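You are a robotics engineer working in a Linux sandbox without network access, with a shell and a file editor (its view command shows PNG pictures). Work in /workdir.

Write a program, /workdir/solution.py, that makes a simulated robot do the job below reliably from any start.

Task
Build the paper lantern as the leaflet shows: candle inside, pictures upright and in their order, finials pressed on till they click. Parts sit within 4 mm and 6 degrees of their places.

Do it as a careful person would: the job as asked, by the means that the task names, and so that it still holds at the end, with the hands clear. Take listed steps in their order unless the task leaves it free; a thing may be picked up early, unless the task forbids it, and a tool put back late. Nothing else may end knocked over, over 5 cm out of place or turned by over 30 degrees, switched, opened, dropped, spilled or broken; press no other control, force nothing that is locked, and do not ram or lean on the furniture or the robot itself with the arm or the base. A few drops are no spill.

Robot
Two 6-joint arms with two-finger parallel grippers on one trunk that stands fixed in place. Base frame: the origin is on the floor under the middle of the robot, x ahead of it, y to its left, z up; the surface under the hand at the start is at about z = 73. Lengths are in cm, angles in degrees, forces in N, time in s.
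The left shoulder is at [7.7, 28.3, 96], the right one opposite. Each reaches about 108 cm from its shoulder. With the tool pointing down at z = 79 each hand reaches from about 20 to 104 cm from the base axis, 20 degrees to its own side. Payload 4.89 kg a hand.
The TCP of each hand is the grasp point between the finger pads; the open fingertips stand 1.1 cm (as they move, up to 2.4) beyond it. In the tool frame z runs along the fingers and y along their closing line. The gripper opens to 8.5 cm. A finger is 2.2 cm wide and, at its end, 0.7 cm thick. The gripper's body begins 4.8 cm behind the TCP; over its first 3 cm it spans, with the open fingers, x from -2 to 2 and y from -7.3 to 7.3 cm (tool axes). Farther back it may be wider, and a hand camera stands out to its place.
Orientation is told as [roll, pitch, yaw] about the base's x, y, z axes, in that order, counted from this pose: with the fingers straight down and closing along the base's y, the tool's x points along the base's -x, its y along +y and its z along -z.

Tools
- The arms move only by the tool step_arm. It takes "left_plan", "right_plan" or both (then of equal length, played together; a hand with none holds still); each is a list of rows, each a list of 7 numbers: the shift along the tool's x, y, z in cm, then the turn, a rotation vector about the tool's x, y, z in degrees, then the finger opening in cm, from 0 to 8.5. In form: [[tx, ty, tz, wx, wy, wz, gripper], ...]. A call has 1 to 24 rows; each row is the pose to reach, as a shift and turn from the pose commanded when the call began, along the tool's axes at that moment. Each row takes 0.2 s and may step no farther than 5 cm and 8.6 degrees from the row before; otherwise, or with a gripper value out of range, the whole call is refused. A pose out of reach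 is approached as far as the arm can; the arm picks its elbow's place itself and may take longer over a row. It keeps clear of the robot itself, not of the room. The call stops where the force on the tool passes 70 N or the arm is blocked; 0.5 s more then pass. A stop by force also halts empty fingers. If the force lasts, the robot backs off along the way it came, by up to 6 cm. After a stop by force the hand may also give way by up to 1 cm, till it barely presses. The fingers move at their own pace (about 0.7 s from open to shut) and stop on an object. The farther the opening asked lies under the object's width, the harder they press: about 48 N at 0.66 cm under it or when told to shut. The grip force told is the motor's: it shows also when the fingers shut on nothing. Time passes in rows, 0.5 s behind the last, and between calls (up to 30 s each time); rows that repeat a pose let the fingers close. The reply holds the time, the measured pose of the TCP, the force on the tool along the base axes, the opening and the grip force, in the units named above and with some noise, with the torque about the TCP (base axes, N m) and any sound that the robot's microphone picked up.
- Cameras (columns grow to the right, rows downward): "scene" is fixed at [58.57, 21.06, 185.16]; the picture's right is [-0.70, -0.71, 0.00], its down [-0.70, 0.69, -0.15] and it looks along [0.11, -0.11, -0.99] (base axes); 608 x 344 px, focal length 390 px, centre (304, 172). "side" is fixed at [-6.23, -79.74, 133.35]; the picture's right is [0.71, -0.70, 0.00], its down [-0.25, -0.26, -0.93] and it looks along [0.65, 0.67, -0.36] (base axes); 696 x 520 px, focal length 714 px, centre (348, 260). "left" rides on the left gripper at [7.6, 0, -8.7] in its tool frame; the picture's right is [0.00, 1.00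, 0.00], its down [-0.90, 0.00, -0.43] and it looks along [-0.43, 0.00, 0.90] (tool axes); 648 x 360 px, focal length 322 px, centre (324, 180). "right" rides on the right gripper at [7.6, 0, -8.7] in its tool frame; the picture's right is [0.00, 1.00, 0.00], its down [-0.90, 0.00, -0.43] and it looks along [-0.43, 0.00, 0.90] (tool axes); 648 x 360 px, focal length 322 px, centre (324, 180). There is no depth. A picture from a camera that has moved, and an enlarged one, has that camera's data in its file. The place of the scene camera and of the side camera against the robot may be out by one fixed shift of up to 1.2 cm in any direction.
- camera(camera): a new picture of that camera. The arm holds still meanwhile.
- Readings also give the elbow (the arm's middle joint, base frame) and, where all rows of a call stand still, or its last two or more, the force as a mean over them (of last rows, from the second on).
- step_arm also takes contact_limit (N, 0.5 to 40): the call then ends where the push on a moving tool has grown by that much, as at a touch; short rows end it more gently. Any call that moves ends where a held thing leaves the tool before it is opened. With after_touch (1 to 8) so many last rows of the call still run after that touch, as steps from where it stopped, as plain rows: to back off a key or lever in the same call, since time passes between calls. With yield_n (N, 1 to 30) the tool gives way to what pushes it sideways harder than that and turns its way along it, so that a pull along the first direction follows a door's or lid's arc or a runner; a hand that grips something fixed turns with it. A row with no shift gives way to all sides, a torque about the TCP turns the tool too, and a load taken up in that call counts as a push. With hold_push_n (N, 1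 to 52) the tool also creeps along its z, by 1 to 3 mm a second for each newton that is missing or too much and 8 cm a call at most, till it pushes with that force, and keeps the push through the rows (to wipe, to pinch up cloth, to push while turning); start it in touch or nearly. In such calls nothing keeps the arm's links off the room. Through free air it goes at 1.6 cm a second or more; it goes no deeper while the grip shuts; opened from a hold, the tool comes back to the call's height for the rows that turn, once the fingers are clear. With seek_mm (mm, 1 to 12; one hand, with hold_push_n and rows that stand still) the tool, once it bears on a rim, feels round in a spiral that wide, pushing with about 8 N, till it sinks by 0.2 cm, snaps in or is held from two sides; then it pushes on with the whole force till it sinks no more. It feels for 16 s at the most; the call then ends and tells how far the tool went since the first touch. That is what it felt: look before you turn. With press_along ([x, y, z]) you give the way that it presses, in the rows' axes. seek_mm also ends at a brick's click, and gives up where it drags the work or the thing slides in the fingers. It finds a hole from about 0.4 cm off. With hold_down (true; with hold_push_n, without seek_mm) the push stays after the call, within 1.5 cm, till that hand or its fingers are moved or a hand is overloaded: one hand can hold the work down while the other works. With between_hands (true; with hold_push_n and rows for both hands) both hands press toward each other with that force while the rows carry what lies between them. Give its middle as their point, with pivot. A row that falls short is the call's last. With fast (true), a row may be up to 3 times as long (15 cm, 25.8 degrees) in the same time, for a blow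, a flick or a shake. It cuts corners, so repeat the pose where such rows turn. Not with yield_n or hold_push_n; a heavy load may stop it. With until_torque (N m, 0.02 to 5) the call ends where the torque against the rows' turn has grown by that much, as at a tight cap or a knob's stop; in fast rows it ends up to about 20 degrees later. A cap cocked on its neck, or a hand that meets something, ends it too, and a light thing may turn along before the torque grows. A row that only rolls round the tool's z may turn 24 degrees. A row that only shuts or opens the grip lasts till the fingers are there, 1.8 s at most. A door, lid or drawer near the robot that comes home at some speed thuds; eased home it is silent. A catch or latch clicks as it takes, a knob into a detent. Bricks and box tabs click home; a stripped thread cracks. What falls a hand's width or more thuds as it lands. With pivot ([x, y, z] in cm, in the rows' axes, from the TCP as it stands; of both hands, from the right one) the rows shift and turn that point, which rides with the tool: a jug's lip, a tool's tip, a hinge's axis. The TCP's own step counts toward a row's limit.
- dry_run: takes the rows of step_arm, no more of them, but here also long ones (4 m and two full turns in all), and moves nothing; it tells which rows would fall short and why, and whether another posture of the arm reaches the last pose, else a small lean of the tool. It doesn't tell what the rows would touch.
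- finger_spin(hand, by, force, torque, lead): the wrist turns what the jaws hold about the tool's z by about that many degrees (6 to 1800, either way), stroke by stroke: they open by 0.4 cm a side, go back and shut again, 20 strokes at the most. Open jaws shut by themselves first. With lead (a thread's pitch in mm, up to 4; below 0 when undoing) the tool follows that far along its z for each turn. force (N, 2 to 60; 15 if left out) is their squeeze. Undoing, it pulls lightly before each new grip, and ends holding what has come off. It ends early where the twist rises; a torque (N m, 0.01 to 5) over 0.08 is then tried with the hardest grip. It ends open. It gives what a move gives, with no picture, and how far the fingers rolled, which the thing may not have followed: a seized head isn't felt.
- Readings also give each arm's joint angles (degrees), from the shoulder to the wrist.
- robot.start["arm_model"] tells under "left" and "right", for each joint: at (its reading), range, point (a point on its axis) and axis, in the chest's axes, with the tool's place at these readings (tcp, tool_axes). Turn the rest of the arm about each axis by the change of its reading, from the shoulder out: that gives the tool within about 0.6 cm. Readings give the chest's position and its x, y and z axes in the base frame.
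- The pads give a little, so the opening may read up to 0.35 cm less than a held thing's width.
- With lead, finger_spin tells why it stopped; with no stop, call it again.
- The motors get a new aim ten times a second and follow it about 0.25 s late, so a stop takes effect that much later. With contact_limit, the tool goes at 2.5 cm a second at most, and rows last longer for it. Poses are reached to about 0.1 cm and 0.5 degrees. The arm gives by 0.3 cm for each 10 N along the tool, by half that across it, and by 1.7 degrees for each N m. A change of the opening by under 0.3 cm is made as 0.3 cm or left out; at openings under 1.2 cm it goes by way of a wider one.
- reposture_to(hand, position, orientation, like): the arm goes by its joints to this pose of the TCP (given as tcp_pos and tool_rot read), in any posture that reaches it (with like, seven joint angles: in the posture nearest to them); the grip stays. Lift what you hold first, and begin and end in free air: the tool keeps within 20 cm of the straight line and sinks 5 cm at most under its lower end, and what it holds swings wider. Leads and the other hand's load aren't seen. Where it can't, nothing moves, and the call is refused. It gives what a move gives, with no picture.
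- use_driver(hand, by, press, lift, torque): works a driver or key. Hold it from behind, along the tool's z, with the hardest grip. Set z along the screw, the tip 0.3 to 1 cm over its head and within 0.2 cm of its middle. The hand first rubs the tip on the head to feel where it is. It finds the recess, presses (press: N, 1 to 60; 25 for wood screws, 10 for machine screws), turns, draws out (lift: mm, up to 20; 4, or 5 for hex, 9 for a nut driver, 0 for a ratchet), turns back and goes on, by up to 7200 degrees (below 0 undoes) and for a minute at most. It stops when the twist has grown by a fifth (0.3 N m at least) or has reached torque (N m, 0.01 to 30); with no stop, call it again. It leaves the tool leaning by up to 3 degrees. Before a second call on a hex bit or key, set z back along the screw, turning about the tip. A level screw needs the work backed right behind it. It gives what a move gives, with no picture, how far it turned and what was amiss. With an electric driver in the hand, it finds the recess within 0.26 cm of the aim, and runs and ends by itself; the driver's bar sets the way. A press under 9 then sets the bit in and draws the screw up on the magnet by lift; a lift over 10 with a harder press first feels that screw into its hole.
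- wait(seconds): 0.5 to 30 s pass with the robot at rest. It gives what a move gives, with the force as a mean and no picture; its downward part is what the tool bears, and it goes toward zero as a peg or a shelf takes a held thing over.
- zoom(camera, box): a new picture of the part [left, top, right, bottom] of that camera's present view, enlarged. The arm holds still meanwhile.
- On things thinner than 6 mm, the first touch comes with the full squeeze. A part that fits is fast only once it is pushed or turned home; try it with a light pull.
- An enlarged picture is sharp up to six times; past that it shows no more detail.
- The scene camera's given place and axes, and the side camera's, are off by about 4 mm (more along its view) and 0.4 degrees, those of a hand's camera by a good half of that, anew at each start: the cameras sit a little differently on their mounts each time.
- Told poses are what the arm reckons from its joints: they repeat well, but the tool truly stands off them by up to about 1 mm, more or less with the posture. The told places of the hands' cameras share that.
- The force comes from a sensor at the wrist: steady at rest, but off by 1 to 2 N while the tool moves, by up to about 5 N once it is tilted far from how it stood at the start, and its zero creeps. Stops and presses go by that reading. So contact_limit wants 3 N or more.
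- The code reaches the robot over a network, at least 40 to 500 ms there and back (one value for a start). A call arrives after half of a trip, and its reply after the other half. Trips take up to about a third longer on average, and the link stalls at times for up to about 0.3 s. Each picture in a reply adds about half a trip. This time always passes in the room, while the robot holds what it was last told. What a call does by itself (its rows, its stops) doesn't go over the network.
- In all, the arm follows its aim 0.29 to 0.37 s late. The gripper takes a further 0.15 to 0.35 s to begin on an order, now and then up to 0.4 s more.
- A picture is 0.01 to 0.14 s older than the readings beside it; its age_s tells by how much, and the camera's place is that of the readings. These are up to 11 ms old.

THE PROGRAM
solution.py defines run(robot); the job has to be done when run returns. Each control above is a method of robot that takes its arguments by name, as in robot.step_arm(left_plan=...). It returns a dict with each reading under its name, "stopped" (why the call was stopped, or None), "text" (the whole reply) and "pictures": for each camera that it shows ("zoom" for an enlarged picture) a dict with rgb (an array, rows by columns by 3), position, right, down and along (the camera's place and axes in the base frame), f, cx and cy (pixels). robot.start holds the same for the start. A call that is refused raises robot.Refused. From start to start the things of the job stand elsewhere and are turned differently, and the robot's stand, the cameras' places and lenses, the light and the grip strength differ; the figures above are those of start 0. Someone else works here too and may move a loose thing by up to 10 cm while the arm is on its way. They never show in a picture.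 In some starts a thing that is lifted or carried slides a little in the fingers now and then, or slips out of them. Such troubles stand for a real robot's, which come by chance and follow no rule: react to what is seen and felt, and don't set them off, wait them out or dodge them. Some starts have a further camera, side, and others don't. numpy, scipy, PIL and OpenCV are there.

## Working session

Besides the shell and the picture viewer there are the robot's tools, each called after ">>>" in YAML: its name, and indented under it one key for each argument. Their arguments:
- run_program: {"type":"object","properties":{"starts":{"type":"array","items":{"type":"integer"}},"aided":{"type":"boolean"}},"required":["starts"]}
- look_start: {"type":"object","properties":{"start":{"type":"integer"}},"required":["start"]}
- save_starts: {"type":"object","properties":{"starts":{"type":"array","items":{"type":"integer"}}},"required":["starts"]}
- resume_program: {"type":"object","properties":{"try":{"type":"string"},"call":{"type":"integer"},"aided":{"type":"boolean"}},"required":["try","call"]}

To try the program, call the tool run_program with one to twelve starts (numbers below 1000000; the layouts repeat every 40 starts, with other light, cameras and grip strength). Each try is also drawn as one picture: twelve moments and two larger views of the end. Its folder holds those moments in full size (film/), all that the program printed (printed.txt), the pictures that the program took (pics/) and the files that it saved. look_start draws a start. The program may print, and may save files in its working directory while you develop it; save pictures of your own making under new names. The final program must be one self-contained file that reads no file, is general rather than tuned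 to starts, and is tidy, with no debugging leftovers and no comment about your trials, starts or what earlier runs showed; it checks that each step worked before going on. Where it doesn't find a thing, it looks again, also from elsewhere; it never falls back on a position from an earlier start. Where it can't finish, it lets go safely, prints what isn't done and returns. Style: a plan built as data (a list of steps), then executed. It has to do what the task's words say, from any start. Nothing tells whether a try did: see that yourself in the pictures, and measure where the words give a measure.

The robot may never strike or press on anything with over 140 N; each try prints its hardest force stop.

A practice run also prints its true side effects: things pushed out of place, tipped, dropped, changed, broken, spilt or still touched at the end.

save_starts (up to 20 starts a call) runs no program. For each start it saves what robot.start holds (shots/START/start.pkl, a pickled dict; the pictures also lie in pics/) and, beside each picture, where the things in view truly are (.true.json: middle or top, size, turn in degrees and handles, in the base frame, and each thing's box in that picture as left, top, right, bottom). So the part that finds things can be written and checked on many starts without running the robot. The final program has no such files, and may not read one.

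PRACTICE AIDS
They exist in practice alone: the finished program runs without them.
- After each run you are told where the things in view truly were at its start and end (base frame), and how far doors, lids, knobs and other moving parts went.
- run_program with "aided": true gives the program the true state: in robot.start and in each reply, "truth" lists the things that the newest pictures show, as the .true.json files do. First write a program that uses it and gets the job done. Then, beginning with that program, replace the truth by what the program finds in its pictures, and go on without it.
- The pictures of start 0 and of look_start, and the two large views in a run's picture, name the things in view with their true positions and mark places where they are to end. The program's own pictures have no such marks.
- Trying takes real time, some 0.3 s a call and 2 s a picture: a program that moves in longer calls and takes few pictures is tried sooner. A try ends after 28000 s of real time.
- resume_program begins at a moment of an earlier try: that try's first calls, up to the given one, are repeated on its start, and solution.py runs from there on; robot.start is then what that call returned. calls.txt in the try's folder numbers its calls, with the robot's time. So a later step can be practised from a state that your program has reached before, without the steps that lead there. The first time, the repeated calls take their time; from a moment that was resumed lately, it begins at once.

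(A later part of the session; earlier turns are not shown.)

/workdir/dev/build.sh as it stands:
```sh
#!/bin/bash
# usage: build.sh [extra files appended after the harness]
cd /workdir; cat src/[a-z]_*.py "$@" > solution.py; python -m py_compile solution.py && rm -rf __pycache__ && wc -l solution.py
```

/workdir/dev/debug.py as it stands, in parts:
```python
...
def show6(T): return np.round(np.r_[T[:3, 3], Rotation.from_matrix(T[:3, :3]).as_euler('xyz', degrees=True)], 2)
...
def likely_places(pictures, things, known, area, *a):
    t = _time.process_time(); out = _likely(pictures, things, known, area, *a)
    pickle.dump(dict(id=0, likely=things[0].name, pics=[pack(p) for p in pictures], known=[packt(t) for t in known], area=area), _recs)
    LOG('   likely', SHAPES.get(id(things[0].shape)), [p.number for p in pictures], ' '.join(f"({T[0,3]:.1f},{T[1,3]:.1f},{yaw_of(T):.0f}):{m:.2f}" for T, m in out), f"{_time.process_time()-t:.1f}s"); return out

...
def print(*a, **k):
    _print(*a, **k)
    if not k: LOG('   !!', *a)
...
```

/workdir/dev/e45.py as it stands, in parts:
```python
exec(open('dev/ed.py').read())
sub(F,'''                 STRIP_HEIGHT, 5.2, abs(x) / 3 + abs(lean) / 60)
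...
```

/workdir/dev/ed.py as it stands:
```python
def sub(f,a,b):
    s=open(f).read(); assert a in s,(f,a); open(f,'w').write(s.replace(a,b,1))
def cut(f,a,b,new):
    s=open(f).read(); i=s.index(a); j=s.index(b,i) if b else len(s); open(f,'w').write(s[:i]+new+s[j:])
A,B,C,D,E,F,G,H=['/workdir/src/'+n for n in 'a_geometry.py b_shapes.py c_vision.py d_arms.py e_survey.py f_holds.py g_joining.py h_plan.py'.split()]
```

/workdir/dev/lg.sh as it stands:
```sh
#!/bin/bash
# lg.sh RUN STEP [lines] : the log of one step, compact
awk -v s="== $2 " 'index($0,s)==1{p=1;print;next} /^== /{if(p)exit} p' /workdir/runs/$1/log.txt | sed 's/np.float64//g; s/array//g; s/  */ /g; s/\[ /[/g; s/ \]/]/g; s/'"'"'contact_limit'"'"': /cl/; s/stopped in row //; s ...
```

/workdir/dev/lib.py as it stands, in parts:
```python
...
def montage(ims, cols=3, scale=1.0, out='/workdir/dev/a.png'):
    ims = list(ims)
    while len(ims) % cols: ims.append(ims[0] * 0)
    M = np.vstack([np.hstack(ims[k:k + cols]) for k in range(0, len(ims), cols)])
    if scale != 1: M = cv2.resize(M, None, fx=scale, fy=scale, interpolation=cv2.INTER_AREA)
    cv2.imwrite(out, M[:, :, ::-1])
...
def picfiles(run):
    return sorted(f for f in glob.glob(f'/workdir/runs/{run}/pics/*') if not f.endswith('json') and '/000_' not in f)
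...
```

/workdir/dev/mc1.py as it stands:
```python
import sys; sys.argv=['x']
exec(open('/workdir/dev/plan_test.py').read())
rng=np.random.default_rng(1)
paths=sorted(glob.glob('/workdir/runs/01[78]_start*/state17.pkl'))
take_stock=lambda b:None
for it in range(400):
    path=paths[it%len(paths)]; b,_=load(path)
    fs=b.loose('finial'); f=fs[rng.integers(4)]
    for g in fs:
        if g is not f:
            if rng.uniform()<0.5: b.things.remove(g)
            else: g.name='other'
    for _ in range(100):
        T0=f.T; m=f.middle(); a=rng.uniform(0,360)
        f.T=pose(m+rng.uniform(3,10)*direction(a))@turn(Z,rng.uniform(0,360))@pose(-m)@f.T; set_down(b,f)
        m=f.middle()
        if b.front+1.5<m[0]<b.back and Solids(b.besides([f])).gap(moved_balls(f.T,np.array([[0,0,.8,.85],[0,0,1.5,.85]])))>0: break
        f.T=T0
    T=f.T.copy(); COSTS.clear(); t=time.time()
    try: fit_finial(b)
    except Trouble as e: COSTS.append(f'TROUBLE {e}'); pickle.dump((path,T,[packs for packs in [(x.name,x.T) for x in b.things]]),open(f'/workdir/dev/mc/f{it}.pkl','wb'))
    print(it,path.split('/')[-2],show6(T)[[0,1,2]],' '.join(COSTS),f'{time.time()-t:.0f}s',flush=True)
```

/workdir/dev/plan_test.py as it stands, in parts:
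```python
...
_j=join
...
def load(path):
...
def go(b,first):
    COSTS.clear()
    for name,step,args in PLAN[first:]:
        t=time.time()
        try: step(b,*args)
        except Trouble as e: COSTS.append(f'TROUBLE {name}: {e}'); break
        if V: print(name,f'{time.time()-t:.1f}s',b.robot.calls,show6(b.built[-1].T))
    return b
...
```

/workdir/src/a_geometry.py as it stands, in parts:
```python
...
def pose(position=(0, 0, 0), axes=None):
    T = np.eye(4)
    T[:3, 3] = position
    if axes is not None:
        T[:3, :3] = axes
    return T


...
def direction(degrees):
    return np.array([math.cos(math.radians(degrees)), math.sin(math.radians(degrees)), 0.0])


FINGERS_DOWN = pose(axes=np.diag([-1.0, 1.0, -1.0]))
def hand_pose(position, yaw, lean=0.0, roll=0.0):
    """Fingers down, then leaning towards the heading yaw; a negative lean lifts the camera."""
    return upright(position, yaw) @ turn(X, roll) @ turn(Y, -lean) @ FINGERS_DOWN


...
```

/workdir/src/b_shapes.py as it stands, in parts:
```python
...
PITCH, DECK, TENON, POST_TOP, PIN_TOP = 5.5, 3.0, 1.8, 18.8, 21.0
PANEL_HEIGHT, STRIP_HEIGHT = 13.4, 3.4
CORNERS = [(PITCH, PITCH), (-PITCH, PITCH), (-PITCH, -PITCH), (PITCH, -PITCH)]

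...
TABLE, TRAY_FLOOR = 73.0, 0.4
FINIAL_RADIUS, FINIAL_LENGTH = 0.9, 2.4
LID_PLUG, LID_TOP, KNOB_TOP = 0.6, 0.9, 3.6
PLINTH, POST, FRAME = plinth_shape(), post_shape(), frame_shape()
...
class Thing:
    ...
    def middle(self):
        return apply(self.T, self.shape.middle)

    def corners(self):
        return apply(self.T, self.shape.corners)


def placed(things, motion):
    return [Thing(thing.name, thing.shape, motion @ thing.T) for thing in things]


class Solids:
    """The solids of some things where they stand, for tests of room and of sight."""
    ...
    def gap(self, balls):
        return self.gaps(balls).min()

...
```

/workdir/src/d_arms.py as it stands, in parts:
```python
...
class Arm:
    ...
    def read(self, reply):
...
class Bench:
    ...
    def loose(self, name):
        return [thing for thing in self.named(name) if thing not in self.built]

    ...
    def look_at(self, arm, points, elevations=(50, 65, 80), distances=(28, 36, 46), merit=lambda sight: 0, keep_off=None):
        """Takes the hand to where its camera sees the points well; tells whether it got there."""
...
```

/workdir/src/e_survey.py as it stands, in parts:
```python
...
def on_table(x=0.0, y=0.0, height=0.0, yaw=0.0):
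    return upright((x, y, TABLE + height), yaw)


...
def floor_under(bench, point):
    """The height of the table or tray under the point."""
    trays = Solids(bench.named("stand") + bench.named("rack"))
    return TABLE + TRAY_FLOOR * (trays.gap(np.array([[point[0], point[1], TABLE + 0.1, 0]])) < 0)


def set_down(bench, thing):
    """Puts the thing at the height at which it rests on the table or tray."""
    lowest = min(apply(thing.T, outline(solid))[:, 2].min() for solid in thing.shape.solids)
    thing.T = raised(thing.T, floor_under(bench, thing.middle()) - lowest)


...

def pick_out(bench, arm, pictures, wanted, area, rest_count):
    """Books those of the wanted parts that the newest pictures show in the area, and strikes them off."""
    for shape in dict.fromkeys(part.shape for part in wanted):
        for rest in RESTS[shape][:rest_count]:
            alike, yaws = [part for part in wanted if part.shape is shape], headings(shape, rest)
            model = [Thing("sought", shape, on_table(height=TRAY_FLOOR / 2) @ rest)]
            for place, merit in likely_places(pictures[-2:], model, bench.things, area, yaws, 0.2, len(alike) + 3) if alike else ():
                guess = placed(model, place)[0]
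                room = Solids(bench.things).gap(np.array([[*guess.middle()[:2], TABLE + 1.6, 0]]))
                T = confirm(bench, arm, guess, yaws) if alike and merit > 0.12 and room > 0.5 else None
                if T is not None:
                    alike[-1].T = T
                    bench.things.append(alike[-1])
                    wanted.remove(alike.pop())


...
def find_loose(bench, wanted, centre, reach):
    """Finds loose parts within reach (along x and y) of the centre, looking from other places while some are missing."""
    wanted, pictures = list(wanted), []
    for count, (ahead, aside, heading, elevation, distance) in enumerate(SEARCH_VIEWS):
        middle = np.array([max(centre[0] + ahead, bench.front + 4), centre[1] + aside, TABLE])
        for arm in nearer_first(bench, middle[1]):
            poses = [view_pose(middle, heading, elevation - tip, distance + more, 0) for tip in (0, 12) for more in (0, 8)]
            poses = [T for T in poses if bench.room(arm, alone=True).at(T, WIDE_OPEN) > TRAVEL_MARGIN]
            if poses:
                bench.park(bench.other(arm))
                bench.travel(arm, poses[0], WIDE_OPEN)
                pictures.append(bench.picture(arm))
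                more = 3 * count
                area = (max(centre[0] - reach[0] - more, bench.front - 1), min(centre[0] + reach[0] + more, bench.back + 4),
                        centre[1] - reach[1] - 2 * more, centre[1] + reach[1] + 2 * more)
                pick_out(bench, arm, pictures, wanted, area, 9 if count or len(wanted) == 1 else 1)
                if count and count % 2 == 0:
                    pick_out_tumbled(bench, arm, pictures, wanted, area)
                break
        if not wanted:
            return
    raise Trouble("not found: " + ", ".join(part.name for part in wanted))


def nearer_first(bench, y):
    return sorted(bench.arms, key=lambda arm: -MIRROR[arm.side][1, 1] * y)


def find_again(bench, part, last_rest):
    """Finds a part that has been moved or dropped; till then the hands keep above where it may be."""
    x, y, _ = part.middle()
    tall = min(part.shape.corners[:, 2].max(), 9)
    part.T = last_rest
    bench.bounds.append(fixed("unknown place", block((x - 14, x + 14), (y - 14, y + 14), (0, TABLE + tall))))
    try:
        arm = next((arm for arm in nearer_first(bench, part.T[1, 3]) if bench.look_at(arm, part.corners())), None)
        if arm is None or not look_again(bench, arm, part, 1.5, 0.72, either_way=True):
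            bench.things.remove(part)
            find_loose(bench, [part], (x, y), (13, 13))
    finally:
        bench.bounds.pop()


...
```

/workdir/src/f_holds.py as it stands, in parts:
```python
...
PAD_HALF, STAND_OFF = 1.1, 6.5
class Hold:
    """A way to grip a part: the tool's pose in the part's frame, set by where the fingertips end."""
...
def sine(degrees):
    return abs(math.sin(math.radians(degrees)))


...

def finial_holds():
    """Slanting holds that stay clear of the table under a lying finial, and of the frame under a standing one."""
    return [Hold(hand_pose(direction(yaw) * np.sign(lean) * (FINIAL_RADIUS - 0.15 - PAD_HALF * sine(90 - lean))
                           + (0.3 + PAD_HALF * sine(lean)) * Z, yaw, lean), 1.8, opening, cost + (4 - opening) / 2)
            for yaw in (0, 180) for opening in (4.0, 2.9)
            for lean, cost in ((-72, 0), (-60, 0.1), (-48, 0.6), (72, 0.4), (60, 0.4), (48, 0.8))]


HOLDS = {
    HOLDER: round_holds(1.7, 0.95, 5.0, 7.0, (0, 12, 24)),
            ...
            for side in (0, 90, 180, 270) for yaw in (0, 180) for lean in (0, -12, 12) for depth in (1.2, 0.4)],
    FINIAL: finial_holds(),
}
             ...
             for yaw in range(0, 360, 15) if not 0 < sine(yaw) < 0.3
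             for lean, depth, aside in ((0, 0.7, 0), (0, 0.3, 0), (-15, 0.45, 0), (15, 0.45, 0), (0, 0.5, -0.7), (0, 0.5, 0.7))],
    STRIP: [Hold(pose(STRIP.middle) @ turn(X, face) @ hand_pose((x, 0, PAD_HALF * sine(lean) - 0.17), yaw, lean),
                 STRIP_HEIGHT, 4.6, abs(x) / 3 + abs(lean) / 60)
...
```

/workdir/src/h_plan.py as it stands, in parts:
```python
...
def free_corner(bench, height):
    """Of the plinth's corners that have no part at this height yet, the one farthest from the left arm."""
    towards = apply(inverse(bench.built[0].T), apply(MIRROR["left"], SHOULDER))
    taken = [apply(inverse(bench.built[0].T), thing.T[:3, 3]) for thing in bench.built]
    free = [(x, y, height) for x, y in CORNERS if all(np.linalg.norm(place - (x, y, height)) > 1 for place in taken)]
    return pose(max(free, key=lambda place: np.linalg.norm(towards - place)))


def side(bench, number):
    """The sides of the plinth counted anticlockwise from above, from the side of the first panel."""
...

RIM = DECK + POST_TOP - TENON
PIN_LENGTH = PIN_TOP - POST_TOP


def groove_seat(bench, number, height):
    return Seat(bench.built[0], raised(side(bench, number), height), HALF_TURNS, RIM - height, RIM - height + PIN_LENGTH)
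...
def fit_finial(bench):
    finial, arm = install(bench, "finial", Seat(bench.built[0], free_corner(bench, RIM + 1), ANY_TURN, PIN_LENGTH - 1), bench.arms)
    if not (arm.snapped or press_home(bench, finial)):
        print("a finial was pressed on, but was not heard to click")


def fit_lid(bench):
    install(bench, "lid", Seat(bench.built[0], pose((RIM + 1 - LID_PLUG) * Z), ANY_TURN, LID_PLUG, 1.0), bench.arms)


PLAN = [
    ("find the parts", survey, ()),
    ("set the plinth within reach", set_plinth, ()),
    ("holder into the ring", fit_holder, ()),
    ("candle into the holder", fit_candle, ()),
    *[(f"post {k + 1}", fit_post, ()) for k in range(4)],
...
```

```bash
cd /workdir; python - <<'E'
exec(open('dev/ed.py').read())
sub(F,"for lean, cost in ((-72, 0), (-60, 0.1), (-48, 0.6), (72, 0.4), (60, 0.4), (48, 0.8))]",
"for lean, cost in ((-86, 0), (-79, 0.3), (-72, 0.9), (-60, 2), (-48, 3), (86, 0.3), (79, 0.6), (72, 1.2), (60, 2.3), (48, 3.2))]")
E
cat > dev/t40.py <<'E'
import sys; sys.argv=['x']
exec(open('/workdir/dev/plan_test.py').read())
take_stock=lambda b:None
def join(bench,part,seat,m):
    s=show6(m.hold.T@FINGERS_DOWN); COSTS.append(f'{m.arm.side[0]}{m.cost:.1f}/{s[4]:.0f}'); _j(bench,part,seat,m)
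for path in sorted(glob.glob('/workdir/runs/01[789]_start*/state17.pkl')):
    t=time.time(); b=go(*load(path)); print(path.split('/')[-2],' '.join(COSTS),f'cpu {time.time()-t:.0f}s',flush=True)
E
timeout 560 python dev/t40.py
```

```text
017_start42 l3.1/60 l2.1/-72 l1.9/-79 LAY(6s) l1.5/79 l0.2/-15 cpu 14s
017_start48 l2.5/-72 l2.9/-72 LAY(6s) l1.5/-86 LAY(5s) l1.5/-86 l0.2/-15 cpu 17s
017_start50 r2.4/79 l2.9/-79 LAY(7s) l1.5/-86 LAY(7s) l1.6/-86 l0.2/-15 cpu 20s
017_start53 l2.5/72 l2.2/72 LAY(5s) l1.7/-79 LAY(5s) l1.6/79 l0.2/-15 cpu 16s
017_start59 l3.3/60 l2.4/-79 l1.7/-86 l2.2/-79 l0.2/-15 cpu 8s
017_start65 l2.6/-72 l5.0/-48 LAY(5s) l1.5/-86 LAY(6s) l1.5/-86 l0.3/-15 cpu 17s
017_start67 l3.2/60 l2.4/79 LAY(5s) l1.7/-79 LAY(6s) l1.4/79 l0.2/-15 cpu 17s
017_start73 l2.3/-72 l2.3/-79 LAY(6s) l1.6/-79 LAY(6s) l1.7/-79 l0.2/-15 cpu 17s
017_start76 l2.6/72 l2.4/72 LAY(5s) l1.7/-86 LAY(6s) l1.5/-86 l0.2/-15 cpu 16s
017_start78 l2.5/72 l2.3/-79 l2.2/-79 LAY(5s) l1.6/-79 l0.2/-15 cpu 11s
018_start80 l3.1/60 l2.2/-72 l1.8/-79 l1.7/79 l0.2/-15 cpu 8s
018_start81 l3.2/-60 l2.3/-79 l1.7/-86 LAY(6s) l1.6/79 l0.2/-15 cpu 12s
018_start83 l3.2/60 l2.2/-79 l2.5/-72 LAY(5s) l1.6/79 l0.2/-15 cpu 12s
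018_start85 l3.1/60 l2.4/-72 LAY(5s) l1.7/-79 LAY(5s) l1.5/79 l0.2/-15 cpu 17s
018_start86 l3.0/60 l1.9/79 l2.0/-79 l1.5/79 l0.2/-15 cpu 8s
018_start87 l3.4/60 l5.0/48 LAY(5s) l1.6/-79 LAY(6s) l1.6/-79 l0.2/-15 cpu 18s
018_start89 l3.4/-60 l2.3/-79 LAY(6s) l1.6/-79 LAY(5s) l1.5/79 l0.2/-15 cpu 17s
018_start91 l3.1/60 l2.3/-72 l2.3/-79 LAY(5s) l1.5/79 l0.2/-15 cpu 12s
018_start92 l2.8/-72 l2.2/-79 l2.1/-79 l2.4/79 l0.3/-15 cpu 8s
018_start96 l3.1/-60 l2.3/-72 l2.5/72 l1.4/79 l0.2/-15 cpu 7s
019_start100 l3.1/60 l2.1/-79 l1.8/-79 l2.2/-79 l0.2/-15 cpu 7s
019_start101 l3.3/60 l2.4/-72 LAY(6s) l1.6/-79 LAY(6s) l1.6/79 l0.2/-15 cpu 18s
019_start103 l3.2/60 l2.1/-79 l1.9/-79 LAY(6s) l1.6/-79 l0.2/-15 cpu 12s
019_start104 l3.3/60 l2.3/-72 l1.8/-79 l4.1/-48 l0.2/-15 cpu 7s
019_start106 l2.5/72 l2.3/72 l2.0/-79 l1.9/79 l0.2/-15 cpu 8s
019_start108 l3.2/60 l2.1/-72 l1.7/-79 l2.0/72 l0.2/-15 cpu 8s
019_start109 l3.1/60 l2.5/72 LAY(6s) l1.5/-79 LAY(6s) l1.5/79 l0.2/-15 cpu 19s
019_start110 l2.3/-72 l4.8/48 LAY(6s) l1.7/-79 LAY(6s) l1.6/-79 l0.2/-15 cpu 18s
019_start112 l2.2/-72 l2.5/72 l2.0/-79 LAY(6s) l1.7/-79 l0.2/-15 cpu 13s
019_start97 l3.2/-60 l2.4/79 l2.1/-79 LAY(6s) l1.6/79 l0.2/-15 cpu 13s
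019_start98 l2.4/-72 l2.4/-79 l2.6/72 LAY(5s) l1.6/79 l0.2/-15 cpu 11s
```

```bash
cd /workdir; grep -n "for lean, cost" src/f_holds.py; grep -n "^==" runs/020_start117/log.txt | tail -7; for s in 17 18 19 20; do dev/lg.sh 020_start117 $s 400 | grep -n -B12 -A6 "left the fingers" | head -40; done
```

```text
46:            for lean, cost in ((-86, 0), (-79, 0.3), (-72, 0.9), (-60, 2), (-48, 3), (86, 0.3), (79, 0.6), (72, 1.2), (60, 2.3), (48, 3.2))]
498:== 16 top frame call 454 t=890 real=1335
580:== 17 finial 1 call 519 t=1008 real=1493
613:== 18 finial 2 call 547 t=1060 real=1596
982:== 19 finial 3 call 667 t=1321 real=1953
1098:== 20 finial 4 call 720 t=1400 real=2083
1171:== 21 lid call 762 t=1487 real=2212
1237:== end call 780 t=1548 real=2280
13- #555 l n=9 g=0.0 {cl15} -> [65.16,33.11,80.41] [0.5,-29.8,-2.2] o=1.77 F=[-1.2,-2.1,-0.4] 
14- #556 l n=19 g=0.0 -> [76.21,11.49,99.79] [0.3,60.1,66.6] o=1.77 F=[4.3,-1.7,-2.2] 
15- #557 r n=16 g=8.5 -> [63.25,6.32,107.16] [0.1,-52.4,14.8] o=8.52 F=[-1.7,-0.2,-1.8] 
16- fit195 [191,192] finial 0.92 [-0.16 0.01 0.04 0.71 3.67 1.19] | plinth+ 0.83 [0.09 -0.12 -0.03 0. 0. 0.95]
17- #560 l n=3 g=0.0 {cl6} -> [76.35,11.46,98.56] [2.1,56.3,68.1] o=1.77 F=[4.7,-0.6,-1.6] 
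18- fit196 [193,194] finial 0.94 [0. 0.03 -0.06 0.8 1.91 1.39] | plinth+ 0.83 [0. 0.2 0.01 0. 0. -0.9]
19- #563 l n=1 g=0.0 {cl6} -> [76.35,11.45,98.58] [4.2,54.3,69.9] o=1.77 F=[3.9,-0.7,-0.9] 
20- fit197 [195,196] finial 0.95 [0.02 0.02 -0.01 0.71 -0.73 1.2] | plinth+ 0.83 [-0.01 -0.04 0.01 0. 0. -0.48]
21- #566 l n=1 g=0.0 {cl6} -> [76.41,11.23,98.56] [7.6,54.9,72.7] o=1.77 F=[4.4,-0.6,-2.4] 
22- fit198 [197,198] finial 0.98 [-0.01 0.01 0.01 0.52 -0.12 0.84] | plinth+ 0.85 [-0.01 0. -0. 0. 0. -0.11]
23- hover 2 calls [-0.01 -0.05 0.03 -0.13 -0.4 0.01]
24- #571 l n=13 g=0.0 {cl8} -> [76.44,11.33,98.35] [9.4,55.4,74.1] o=0.0 F=[4.9,-0.8,-1.2] 2 (left hand): the held thing left the tool; 
25: !! the finial has left the fingers: looking for it
26- #572 l n=2 g=2.5 -> [76.44,11.33,98.34] [9.4,55.4,74.1] o=2.48 F=[4.8,-0.8,-1.4] 
27- #573 r n=2 g=8.5 -> [63.26,6.29,107.17] [0.1,-52.4,14.8] o=8.52 F=[-1.6,0.0,-2.6] 
28- fit199 [199] finial 0.49 [-0.08 0.04 0.29 0.02 -0.03 -0.01]
29- #575 r n=16 g=8.5 -> [49.93,-47.97,113.09] [0.0,0.2,-0.2] o=8.52 F=[0.4,-0.3,-0.3] 
30- fit200 [200] finial 0.49 [0.18 0.33 0.01 0.09 -0.02 -0.01]
31- #577 l n=15 g=2.5 -> [50.13,48.07,113.01] [-0.3,0.4,-0.2] o=2.48 F=[0.5,0.6,0.3] 
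--
335- File "solution.py",line 2204,in lower
336- r = _lower(arm,seat,offset); LOG(f' lower {arm.held.name} left {r:.2f} {offset}'); return r
337- File "solution.py",line 1826,in lower
338- if part.T[2,3] - T[2,3] > 0.25 and arm.line(T @ hand,step=step,settle=0,contact_limit=limit):
339- ~~~~~~~~^^^^^^^^^^^^^^^^^^^^^^^^^^^^^^^^^^^^^^^^^^^^^^^^^^^^
340- File "solution.py",line 869,in line
341- return self.play(between(self.aim,T,step) + [T] * settle,jaws,**options)
342- ~~~~~~~~~^^^^^^^^^^^^^^^^^^^^^^^^^^^^^^^^^^^^^^^^^^^^^^^^^^^^^^^^^^^^
343- File "solution.py",line 863,in play
344- self.carry_along()
345- ~~~~~~~~~~~~~~~~^^
346- File "solution.py",line 841,in carry_along
347: raise Lost(f"the {part.name} has left the fingers")
348:<run_path>.Lost: the finial has left the fingers
349-
350-During handling of the above exception,another exception occurred:
351-
352-Traceback (most recent call last):
353- File "solution.py",line 2272,in g
354- try: step(bench,*a)
```

```bash
cd /workdir; python - <<'E'
exec(open('dev/ed.py').read())
sub(F,"for lean, cost in ((-86, 0), (-79, 0.3), (-72, 0.9), (-60, 2), (-48, 3), (86, 0.3), (79, 0.6), (72, 1.2), (60, 2.3), (48, 3.2))]",
"for lean, cost in ((-86, 0), (-79, 0.3), (-72, 0.9), (-66, 1.8), (86, 0.3), (79, 0.6), (72, 1.2), (66, 2.1))]")
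E
sed -i 's/01\[789\]_start/01[89]_start/' dev/t40.py; timeout 570 python dev/t40.py
```

```text
018_start80 l3.2/66 l2.2/-72 l1.8/-79 l1.7/79 l0.2/-15 cpu 9s
018_start81 l3.1/-66 l2.3/-79 l1.7/-86 LAY(5s) l1.6/79 l0.2/-15 cpu 13s
018_start83 l3.3/66 l2.2/-79 l2.0/-79 LAY(5s) l1.6/79 l0.2/-15 cpu 12s
018_start85 l3.2/66 l2.4/-72 LAY(5s) l1.7/-79 LAY(5s) l1.5/79 l0.2/-15 cpu 17s
018_start86 l2.8/66 l1.9/79 l2.0/-79 l1.5/79 l0.2/-15 cpu 9s
018_start87 l3.3/-66 LAY(5s) l2.1/-72 LAY(5s) l1.6/-79 LAY(5s) l1.6/-79 l0.2/-15 cpu 21s
018_start89 l3.3/-66 l2.3/-79 LAY(5s) l1.6/-79 LAY(5s) l1.5/79 l0.2/-15 cpu 16s
018_start91 l3.1/66 l2.3/-72 l2.3/-79 LAY(5s) l1.5/79 l0.2/-15 cpu 12s
018_start92 l2.8/-72 l2.2/-79 l2.1/-79 l2.4/79 l0.3/-15 cpu 8s
018_start96 l3.0/-66 l2.3/-72 l2.5/72 l1.4/79 l0.2/-15 cpu 8s
019_start100 l3.1/66 l2.1/-79 l1.8/-79 l2.2/-79 l0.2/-15 cpu 7s
019_start101 l3.2/66 l2.4/-72 LAY(5s) l1.6/-79 LAY(4s) l1.6/79 l0.2/-15 cpu 15s
019_start103 l3.3/-66 l2.1/-79 l2.0/-79 LAY(5s) l1.6/-79 l0.2/-15 cpu 11s
019_start104 l3.2/-66 l2.3/-79 l2.1/-79 TROUBLE finial 4: there is no room to take the finial cpu 4s
019_start106 l2.5/72 l2.3/72 l2.0/-79 l1.9/79 l0.2/-15 cpu 7s
019_start108 l3.1/-66 l2.2/-72 l2.3/-79 l1.9/72 l0.2/-15 cpu 7s
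019_start109 l3.1/66 l2.5/72 LAY(6s) l1.5/-79 LAY(5s) l1.5/79 l0.2/-15 cpu 16s
019_start110 l2.3/-72 LAY(4s) l2.1/-79 LAY(5s) l1.7/-79 LAY(5s) l1.6/-79 l0.2/-15 cpu 19s
019_start112 l2.2/-72 l2.5/72 l2.0/-79 LAY(5s) l1.7/-79 l0.2/-15 cpu 11s
019_start97 l3.1/-66 l2.4/79 l2.1/-79 LAY(5s) l1.6/79 l0.2/-15 cpu 11s
019_start98 l2.4/-72 l2.4/-79 l2.6/72 LAY(3s) l1.6/79 l0.2/-15 cpu 9s
```

```bash
cd /workdir; python - <<'E'
exec(open('dev/ed.py').read())
cut(F,"def finial_holds():","HOLDS = {",'''def finial_holds(costs):
    """Slanting holds that stay clear of the table under a lying finial, and of the frame under a standing one."""
    return [Hold(hand_pose(direction(yaw) * sign * (FINIAL_RADIUS - 0.15 - PAD_HALF * sine(90 - lean))
                           + (0.25 + PAD_HALF * sine(lean)) * Z, yaw, sign * lean),
                 1.8, opening, cost + 0.3 * (sign > 0) + (4 - opening) / 2)
            for yaw in (0, 180) for sign in (-1, 1) for opening in (4.0, 2.9) for lean, cost in costs.items()]


''')
sub(F,"FINIAL: finial_holds(),","FINIAL: finial_holds({86: 0, 79: 0.3, 72: 0.9, 66: 1.8}),")
sub(F,"(0, 0.5, -0.7), (0, 0.5, 0.7))],","(0, 0.5, -0.7), (0, 0.5, 0.7))]\n    + finial_holds({58: 2, 48: 2.5}),")
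E
sed -i 's/range(400)/range(160)/' dev/mc1.py; (timeout 575 python dev/mc1.py > dev/mc1.out 2>&1 &) ; sed -i 's/01\[89\]_start/01[79]_start/' dev/t40.py; timeout 570 python dev/t40.py | grep -c -v TROUBLE; grep -c . dev/mc1.out; grep TROUBLE dev/mc1.out
```

```text
21
125
```

```bash
cd /workdir; ls runs/01[79]_start*/state17.pkl | wc -l; grep -c . dev/mc1.out; grep TROUBLE dev/mc1.out; grep -n "finial_holds" src/*.py; pgrep -af python | head
```

```text
21
160
146 017_start67 [93.3  23.33 73.9 ] TROUBLE there is no room to take the finial 0s
src/f_holds.py:41:def finial_holds(costs):
src/f_holds.py:62:    FINIAL: finial_holds({86: 0, 79: 0.3, 72: 0.9, 66: 1.8}),
src/f_holds.py:69:    + finial_holds({58: 2, 48: 2.5}),
```

```bash
cd /workdir; python - <<'E'
exec(open('dev/ed.py').read())
sub(H,'''RIM = DECK + POST_TOP - TENON
PIN_LENGTH = PIN_TOP - POST_TOP


''','')
sub(B,'''PANEL_HEIGHT, STRIP_HEIGHT = 13.4, 3.4
''','''PIN_LENGTH, RIM = PIN_TOP - POST_TOP, DECK + POST_TOP - TENON
PANEL_HEIGHT, STRIP_HEIGHT, ROOF = 13.4, 3.4, RIM + 1
''')
sub(H,"free_corner(bench, RIM + 1)","free_corner(bench, ROOF)")
sub(H,"pose((RIM + 1 - LID_PLUG) * Z)","pose((ROOF - LID_PLUG) * Z)")
sub(E,'''    """The height of the table or tray under the point."""
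''','''    """The height of the lantern's roof, the tray or the table under the point."""
    if point[2] > TABLE + ROOF:
        return TABLE + ROOF
''')
sub(E,'"""Puts the thing at the height at which it rests on the table or tray."""','"""Puts the thing at the height at which it rests on what is under it."""')
sub(E,'''def pick_out(bench, arm, pictures, wanted, area, rest_count):
    """Books those of the wanted parts that the newest pictures show in the area, and strikes them off."""
''','''def pick_out(bench, arm, pictures, wanted, area, rest_count=None, level=TRAY_FLOOR / 2):
    """Books those of the wanted parts that the newest pictures show in the area, and strikes them off."""
''')
sub(E,'''            model = [Thing("sought", shape, on_table(height=TRAY_FLOOR / 2) @ rest)]
            for place, merit in likely_places(pictures[-2:], model, bench.things, area, yaws, 0.2, len(alike) + 3) if alike else ():
                guess = placed(model, place)[0]
                room = Solids(bench.things).gap(np.array([[*guess.middle()[:2], TABLE + 1.6, 0]]))
''','''            model = [Thing("sought", shape, on_table(height=level) @ rest)]
            known = [thing for thing in bench.things if thing.middle()[2] > TABLE + level]
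            for place, merit in likely_places(pictures[-2:], model, known, area, yaws, 0.2, len(alike) + 3) if alike else ():
                guess = placed(model, place)[0]
                room = Solids(bench.things).gap(np.array([[*guess.middle()[:2], TABLE + level + 1.4, 0]]))
''')
sub(E,"9 if count or len(wanted) == 1 else 1)","None if count or len(wanted) == 1 else 1)")
sub(E,'''def nearer_first(bench, y):''','''def find_on_roof(bench, part):
    """Looks for a part on top of the lantern; tells whether it lies there."""
    wanted = [part]
    for frame, arm in itertools.product([thing for thing in bench.built if thing.shape is FRAME], bench.arms):
        if wanted and bench.look_at(arm, frame.corners(), (55, 70), (30, 38)):
            x, y, _ = frame.middle()
            picture = bench.picture(arm, frame.corners(), 2.0)
            pick_out(bench, arm, [picture], wanted, (x - 10.5, x + 10.5, y - 10.5, y + 10.5), level=ROOF)
    return not wanted


def nearer_first(bench, y):''')
sub(E,'''    x, y, _ = part.middle()
    tall =''','''    x, y, z = part.middle()
    tall =''')
sub(E,'''            find_loose(bench, [part], (x, y), (13, 13))
''','''            if z < TABLE + ROOF or not find_on_roof(bench, part):
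                find_loose(bench, [part], (x, y), (13, 13))
''')
E
grep -n "RESUME" dev/*.py dev/*.sh | grep -v "^dev/debug.py" | head; ls dev; sed -n '570,576p' runs/020_start117/calls.txt | cut -c1-150
```

```text
a.png
b.png
ba.py
base.py
build.sh
collect1.py
debug.py
drop.py
e40.py
e41.py
e42.py
e43.py
e44.py
e45.py
ed.py
lay.py
lg.sh
lib.py
m0.png
m10.png
m20.png
m30.png
map.py
mc
mc1.out
mc1.py
mc1.txt
mc2.py
mc2.txt
meas.py
mont.py
mount23.pkl
plan_test.py
r1.py
r2.py
r3.py
sf.py
show.py
t1.py
t10.py
t11.py
t12.py
t2.py
t20.py
t21.py
t22.py
t23.py
t3.py
t30.py
t31.py
t32.py
t33.py
t34.py
t35.py
t36.py
t4.py
t40.py
t5.py
t6.py
t7.py
t8.py
t9.py
v.py
vis0.py
570 1097.9 s step_arm
571 1098.6 s step_arm
572 1100.4 s step_arm
573 1101.6 s step_arm
574 1101.7 s zoom
575 1105.9 s step_arm
576 1106.0 s zoom
```

```bash
cd /workdir; cat > dev/res.py <<'E'

RESUME = '/workdir/runs/020_start117/state18.pkl'
def _lostfirst(bench):
    part = min(bench.loose('finial'), key=lambda f: np.linalg.norm(f.middle()[:2] - (64.3, 33.1)))
    rest = part.T
    part.T = pose((78, 13, 96))
    bench.left.jaws = 2.5
    find_again(bench, part, rest); print('found', show6(part.T))
    fit_finial(bench)
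PLAN[18] = ('finial 2', _lostfirst, ())
E
dev/build.sh dev/debug.py dev/res.py
```

```text
2268 solution.py
```

>>> resume_program:
  try: "020_start117"
  call: 573

```text
start 117: the program ran to its end; ended at 1493 s after 221 calls; force stops 0; side effects: none; picture: runs/021_start117/film.png
truly, at the start (base frame, cm): lantern plinth middle [83.7, 11.9, 74.8], turned -92.0 degrees; lantern post middle [90.9, 51.3, 84.0], turned -92.0 degrees; lantern post middle [90.7, 45.3, 84.0], turned -92.0 degrees; lantern post middle [90.5, 39.3, 84.0], turned -92.0 degrees; lantern post middle [90.3, 33.3, 84.0], turned -92.0 degrees; plum panel middle [73.4, -15.9, 80.1], turned -100.0 degrees; lattice strip middle [78.9, -29.9, 75.1], turned -100.0 degrees; orchid panel middle [81.3, -17.3, 80.1], turned -100.0 degrees; lattice strip middle [75.0, -29.2, 75.1], turned -100.0 degrees; chrysanthemum panel middle [69.5, -15.2, 80.1], turned -100.0 degrees; lattice strip middle [71.1, -28.5, 75.1], turned -100.0 degrees; bamboo panel middle [77.3, -16.6, 80.1], turned -100.0 degrees; lattice strip middle [67.1, -27.8, 75.1], turned -100.0 degrees; candle holder middle [83.6, 34.0, 74.5], turned -172.0 degrees; battery candle middle [66.9, 52.3, 77.4], turned 9.0 degrees; top frame middle [88.8, -30.2, 74.9], turned -100.0 degrees
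truly, at the end (base frame, cm): lantern plinth middle [69.2, 4.9, 74.8], turned -98.0 degrees; lantern post middle [64.5, 11.2, 84.7], turned -98.0 degrees; lantern post middle [62.9, 0.2, 84.7], turned -98.0 degrees; lantern post middle [75.4, 9.5, 84.7], turned -98.0 degrees; lantern post middle [73.8, -1.4, 84.7], turned -98.0 degrees; plum panel middle [63.8, 5.7, 82.7], turned -98.0 degrees; lattice strip middle [63.7, 5.7, 91.1], turned -98.0 degrees; orchid panel middle [68.4, -0.6, 82.7], turned 171.0 degrees; lattice strip middle [70.0, 10.3, 91.1], turned -8.0 degrees; chrysanthemum panel middle [74.7, 4.1, 82.7], turned -98.0 degrees; lattice strip middle [74.7, 4.0, 91.1], turned -98.0 degrees; bamboo panel middle [70.1, 10.3, 82.7], turned -8.0 degrees; lattice strip middle [68.4, -0.6, 91.1], turned -8.0 degrees; candle holder middle [69.1, 4.8, 77.1], turned 165.0 degrees; battery candle middle [69.1, 4.8, 80.5], turned -33.0 degrees; top frame middle [69.2, 4.9, 93.5], turned -98.0 degrees
found [  70.66   14.4    94.9  -166.71   90.      0.  ]
the finial is not as it was: looking for it
the finial is not between the fingers: looking for it
the finial is not as it was: looking for it
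stopped at 'finial 3': not found: finial
not done: finial 3, finial 4, lid
```

```bash
cd /workdir; dev/lg.sh 021_start117 18 90 150
```

```text
== 18 finial 2 call 548 t=0 real=1
 #549 l n=9 g=8.5 -> [74.07,35.22,90.79] [0.1,25.6,15.0] o=8.48 F=[2.4,0.4,-0.7] 
 fit1 [1] finial 0.09 [0.1 -0.12 -0. 0. 0. -0.36]
 fit2 [1] finial 0.09 [0.06 0.04 -0. 0. 0. -0.25]
 #551 l n=10 g=8.5 -> [73.15,19.68,106.73] [-0.1,50.4,74.8] o=8.48 F=[4.0,-1.1,-1.7] 
 likely FINIAL [2] (69.5,14.0,-30):0.26 (75.1,14.0,0):0.25 (72.7,13.6,180):0.24 (65.5,7.6,150):0.22 0.3s
 fit3 [3] sought 0.57 [0.18 0.16 0.01 0. 0. -5.7]
 fit4 [3] sought 0.61 [-0.02 0.5 0.01 0. 0. 13.96]
 fit5 [3] sought 0.58 [-0.07 0.52 0. 0. 0. -6.43]
 fit6 [3] sought 0.65 [-0.21 0.13 -0.01 0. 0. -6.13]
 fit7 [3] sought 0.53 [0.04 0.31 0.01 0. 0. -4.82]
 fit8 [3] sought 0.59 [0.34 0.46 -0.01 0. 0. 9.42]
 fit9 [3] sought 0.64 [-0.84 0.8 -0.01 0. 0. -4.68]
 fit10 [3] sought 0.70 [0. 0.67 -0. 0. 0. -13.29]
 fit11 [3] sought 0.57 [0.1 0.4 -0. 0. 0. -10.42]
 fit12 [3] sought 0.64 [-0.17 -0.01 0. 0. 0. 4.05]
 fit13 [3] sought 0.54 [-0.09 -0.28 0. 0. 0. 7.23]
 fit14 [3] sought 0.46 [0.18 0.16 0.01 0. 0. 23.96]
 !! found [70.66 14.4 94.9 -166.71 90. 0.]
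 move finial ((2.57),'left',([-1.81,0. ,1.79,0. ,79. ,180.]),255) 0.2s
 move finial ((2.82),'left',([-1.81,0. ,1.79,0. ,79. ,180.]),255) 0.2s
 move finial ((2.32),'left',([-1.81,0. ,1.79,0. ,79. ,180.]),255) 0.2s
 #554 r n=16 g=8.5 -> [49.93,-47.95,113.06] [0.0,-0.1,-0.1] o=8.52 F=[0.4,0.4,0.1] 
 #555 l n=15 g=6.5 -> [67.72,15.15,103.09] [0.0,-10.8,-13.3] o=6.56 F=[-0.5,-0.3,-0.1] 
 fit15 [4] finial 0.38 [-0.39 -0.57 -0. 0. 0. -6.94]
 fit16 [4] finial 0.37 [-0.54 -0.48 0. 0. 0. -4.19]
 !! the finial is not as it was: looking for it
 #557 l n=2 g=6.6 -> [67.73,15.15,103.08] [-0.1,-10.8,-13.2] o=6.56 F=[-0.3,-0.2,-0.2] 
 #558 r n=2 g=8.5 -> [49.96,-47.93,113.06] [0.0,0.0,-0.1] o=8.52 F=[0.1,0.4,-0.3] 
 #559 l n=17 g=8.5 -> [69.01,16.49,113.09] [0.1,5.4,104.9] o=8.52 F=[0.4,-0.1,0.3] 
 fit17 [5] finial 0.20 [-0.61 -1.27 -0. 0. 0. 3.37]
 fit18 [5] finial 0.25 [-0.37 -1.31 -0. 0. 0. 5.92]
 #561 l n=5 g=8.5 -> [69.15,2.89,113.61] [-0.2,-4.4,90.0] o=8.52 F=[-1.0,1.1,0.3] 
 likely FINIAL [6] (71.1,3.6,150):0.24 (69.1,2.0,0):0.22 (65.5,2.0,-150):0.22 (68.7,-2.8,90):0.21 0.3s
 fit19 [7] sought 0.59 [-0.07 -0.18 -0. 0. 0. -0.43]
 fit20 [7] sought 0.60 [-0.11 -0.1 -0. 0. 0. -2.38]
 fit21 [7] sought 0.63 [-0.25 -0.22 0. 0. 0. 0.24]
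 fit22 [7] sought 0.71 [-0.07 -0.66 -0. 0. 0. 4.46]
 fit23 [7] sought 0.66 [-0.06 -0.64 -0.01 0. 0. -22.09]
 fit24 [7] sought 0.59 [0.14 -0.32 0. 0. 0. -17.59]
 fit25 [7] sought 0.67 [-0.09 -0.35 -0. 0. 0. 8.47]
 fit26 [7] sought 0.58 [0.13 -0.1 -0. 0. 0. -0.29]
 fit27 [7] sought 0.61 [0.17 -0.45 -0. 0. 0. 16.12]
 fit28 [7] sought 0.58 [0.22 -0.32 0. 0. 0. -2.9]
 fit29 [7] sought 0.59 [0. 0.04 -0. 0. 0. -3.97]
 fit30 [7] sought 0.65 [-0.31 -0.48 -0. 0. 0. 15.56]
 fit31 [8] sought 0.74 [0.12 0.03 0.01 0. 0. -14.49]
 fit32 [8] sought 0.52 [-0.04 -0.04 0. 0. 0. -1.87]
 fit33 [8] sought 0.58 [0.28 0.69 0.01 0. 0. 2.26]
 fit34 [8] sought 0.57 [0.37 0.59 0. 0. 0. 3.62]
 fit35 [8] sought 0.55 [-0.22 0.67 0.01 0. 0. -1.47]
 fit36 [8] sought 0.57 [0.1 -0.03 0. 0. 0. 5.06]
 fit37 [8] sought 0.68 [-0.04 0.08 -0.02 0. 0. 3.52]
 fit38 [8] sought 0.69 [0.88 0.23 0.01 0. 0. -4.23]
 fit39 [8] sought 0.61 [0.12 0.27 -0. 0. 0. -3.7]
 fit40 [8] sought 0.67 [0.26 0.41 0. 0. 0. -6.4]
 fit41 [8] sought 0.66 [-0.41 0.67 -0.01 0. 0. 1.57]
 fit42 [8] sought 0.74 [0.11 0.04 0. 0. 0. 15.13]
 fit43 [9] lid 0.87 [0.04 -0.04 -0.01 0. 0. 0.]
 fit44 [10] finial 0.96 [0.01 -0.13 -0. 0. 0. 0.45]
 fit45 [11] finial 0.94 [-0. -0.11 -0. 0. 0. -0.28]
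 fit46 [12] finial 0.70 [-0. 0.01 0. 0. 0. 1.27]
 #569 l n=6 g=8.5 -> [70.16,3.66,113.12] [0.0,5.4,60.1] o=8.52 F=[0.5,0.6,0.2] 
 fit47 [13] finial 0.56 [-0.8 0.56 0. 0. 0. 12.44]
 fit48 [13] finial 0.66 [-0.73 1.04 0. 0. 0. -3.2]
 #571 l n=3 g=8.5 -> [68.22,3.22,113.69] [-0.1,-4.5,60.2] o=8.52 F=[-0.2,0.6,0.6] 
 likely FINIAL [14] (73.5,-2.2,90):0.24 (67.3,6.0,150):0.22 (70.1,2.8,120):0.19 (69.9,6.2,-120):0.19 0.3s
 fit49 [15] sought 0.81 [0.17 -0.21 -0. 0. 0. 0.75]
 fit50 [15] sought 0.70 [-0.01 0.08 -0.01 0. 0. -12.82]
 fit51 [15] sought 0.69 [-0.08 0.25 0. 0. 0. 5.52]
 fit52 [15] sought 0.74 [0.72 0.17 0. 0. 0. -0.69]
 fit53 [15] sought 0.73 [0.68 0.09 0. 0. 0. -10.29]
 fit54 [15] sought 0.73 [0.41 0.04 -0.01 0. 0. 1.73]
 fit55 [15] sought 0.76 [0.2 -0.16 -0. 0. 0. -14.41]
 fit56 [15] sought 0.76 [-0.05 -0.59 0.01 0. 0. -24.21]
 fit57 [15] sought 0.65 [0.18 -0.51 -0. 0. 0. -10.43]
 fit58 [15] sought 0.63 [-0.19 -0.03 0. 0. 0. 4.19]
 fit59 [15] sought 0.69 [-0.07 0.03 -0. 0. 0. -3.3]
 fit60 [15] sought 0.67 [0.02 -0.11 -0.01 0. 0. 9.11]
 move finial ((2.51),'left',([-1.86,0. ,2.04,0. ,-72. ,0.]),330) 0.2s
 move finial ((2.28),'left',([-1.86,0. ,2.04,0. ,-72. ,0.]),330) 0.2s
 move finial ((2.35),'left',([-1.81,0. ,1.79,0. ,79. ,180.]),255) 0.3s
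 #574 l n=15 g=6.5 -> [80.87,46.71,82.36] [0.0,18.2,47.3] o=6.53 F=[1.7,1.4,-0.7] 
 fit61 [16] finial 0.96 [0.04 0.06 -0. 0. 0. -0.21]
 fit62 [16] finial 0.68 [0.04 0.05 0. 0. 0. 0.6]
 #576 l n=3 g=4.0 -> [80.97,46.72,82.36] [0.0,18.1,47.3] o=4.05 F=[2.0,1.5,0.0] 
 #577 l n=18 g=4.0 {cl7} -> [79.57,45.23,76.15] [0.0,18.1,47.3] o=4.05 F=[2.0,1.2,-0.3] 
 fit63 [17] finial 0.96 [0.02 -0. 0.01 0. 0. -0.28]
 #579 l n=2 g=0.0 -> [79.58,45.23,76.17] [0.0,18.1,46.8] o=1.84 F=[1.7,0.6,0.1] 
 #580 l n=9 g=0.0 {cl15} -> [79.54,45.22,80.2] [0.0,18.1,46.8] o=1.84 F=[2.0,0.6,-0.7] 
```

View /workdir/runs/021_start117/film.png

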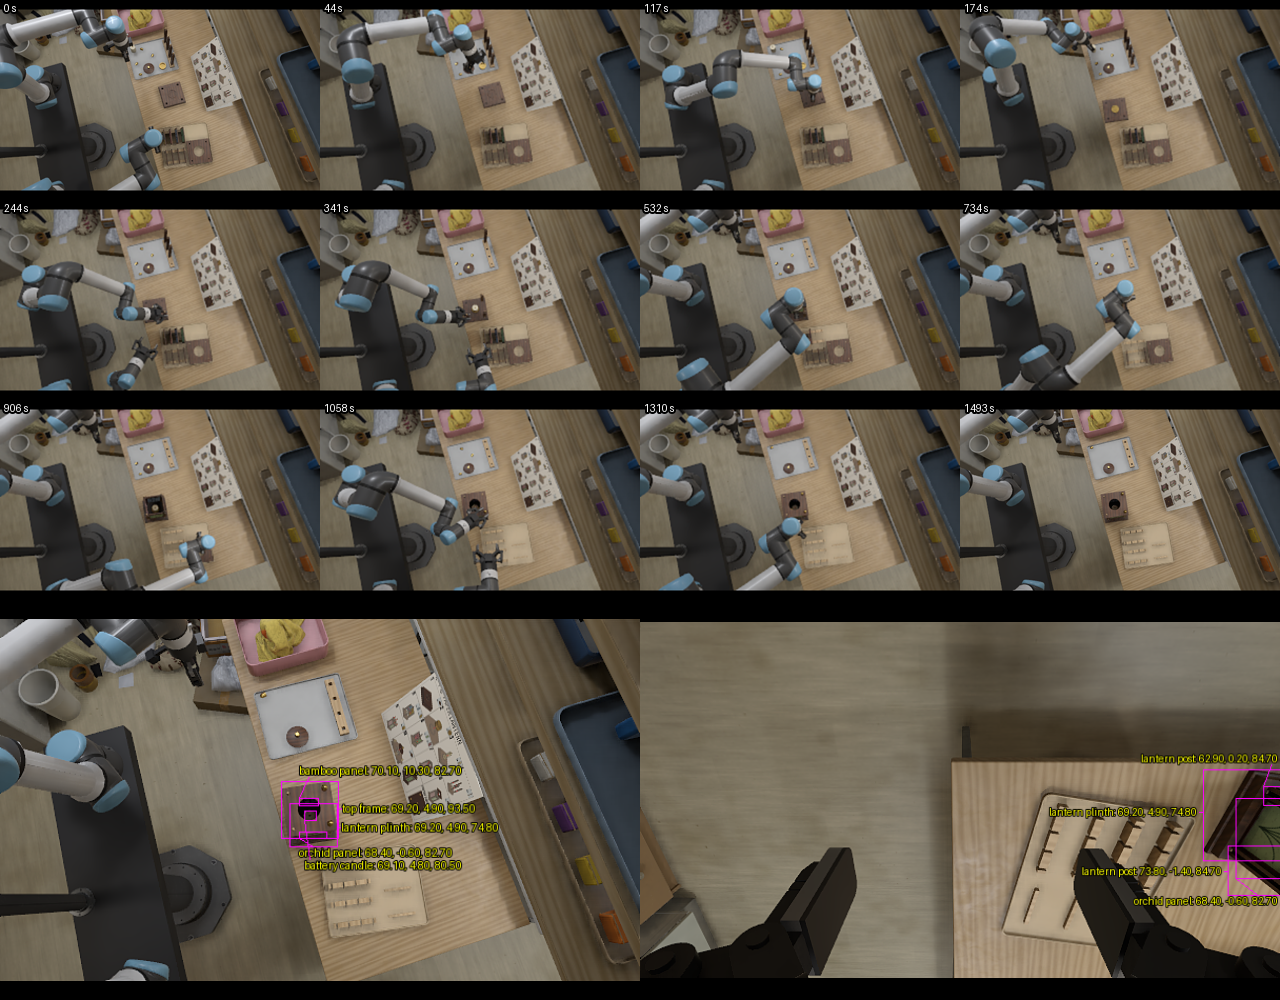

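```bash
cd /workdir; python - <<'E'
exec(open('dev/lib.py').read())
fs=picfiles('021_start117')
ims=[(255*(cv2.imread(fs[k-1])[:,:,::-1]/255.)**0.7).astype(np.uint8) for k in (2,3,6,8,14,15)]
montage(ims,2,0.9)
E
```

```text
(no output)
```

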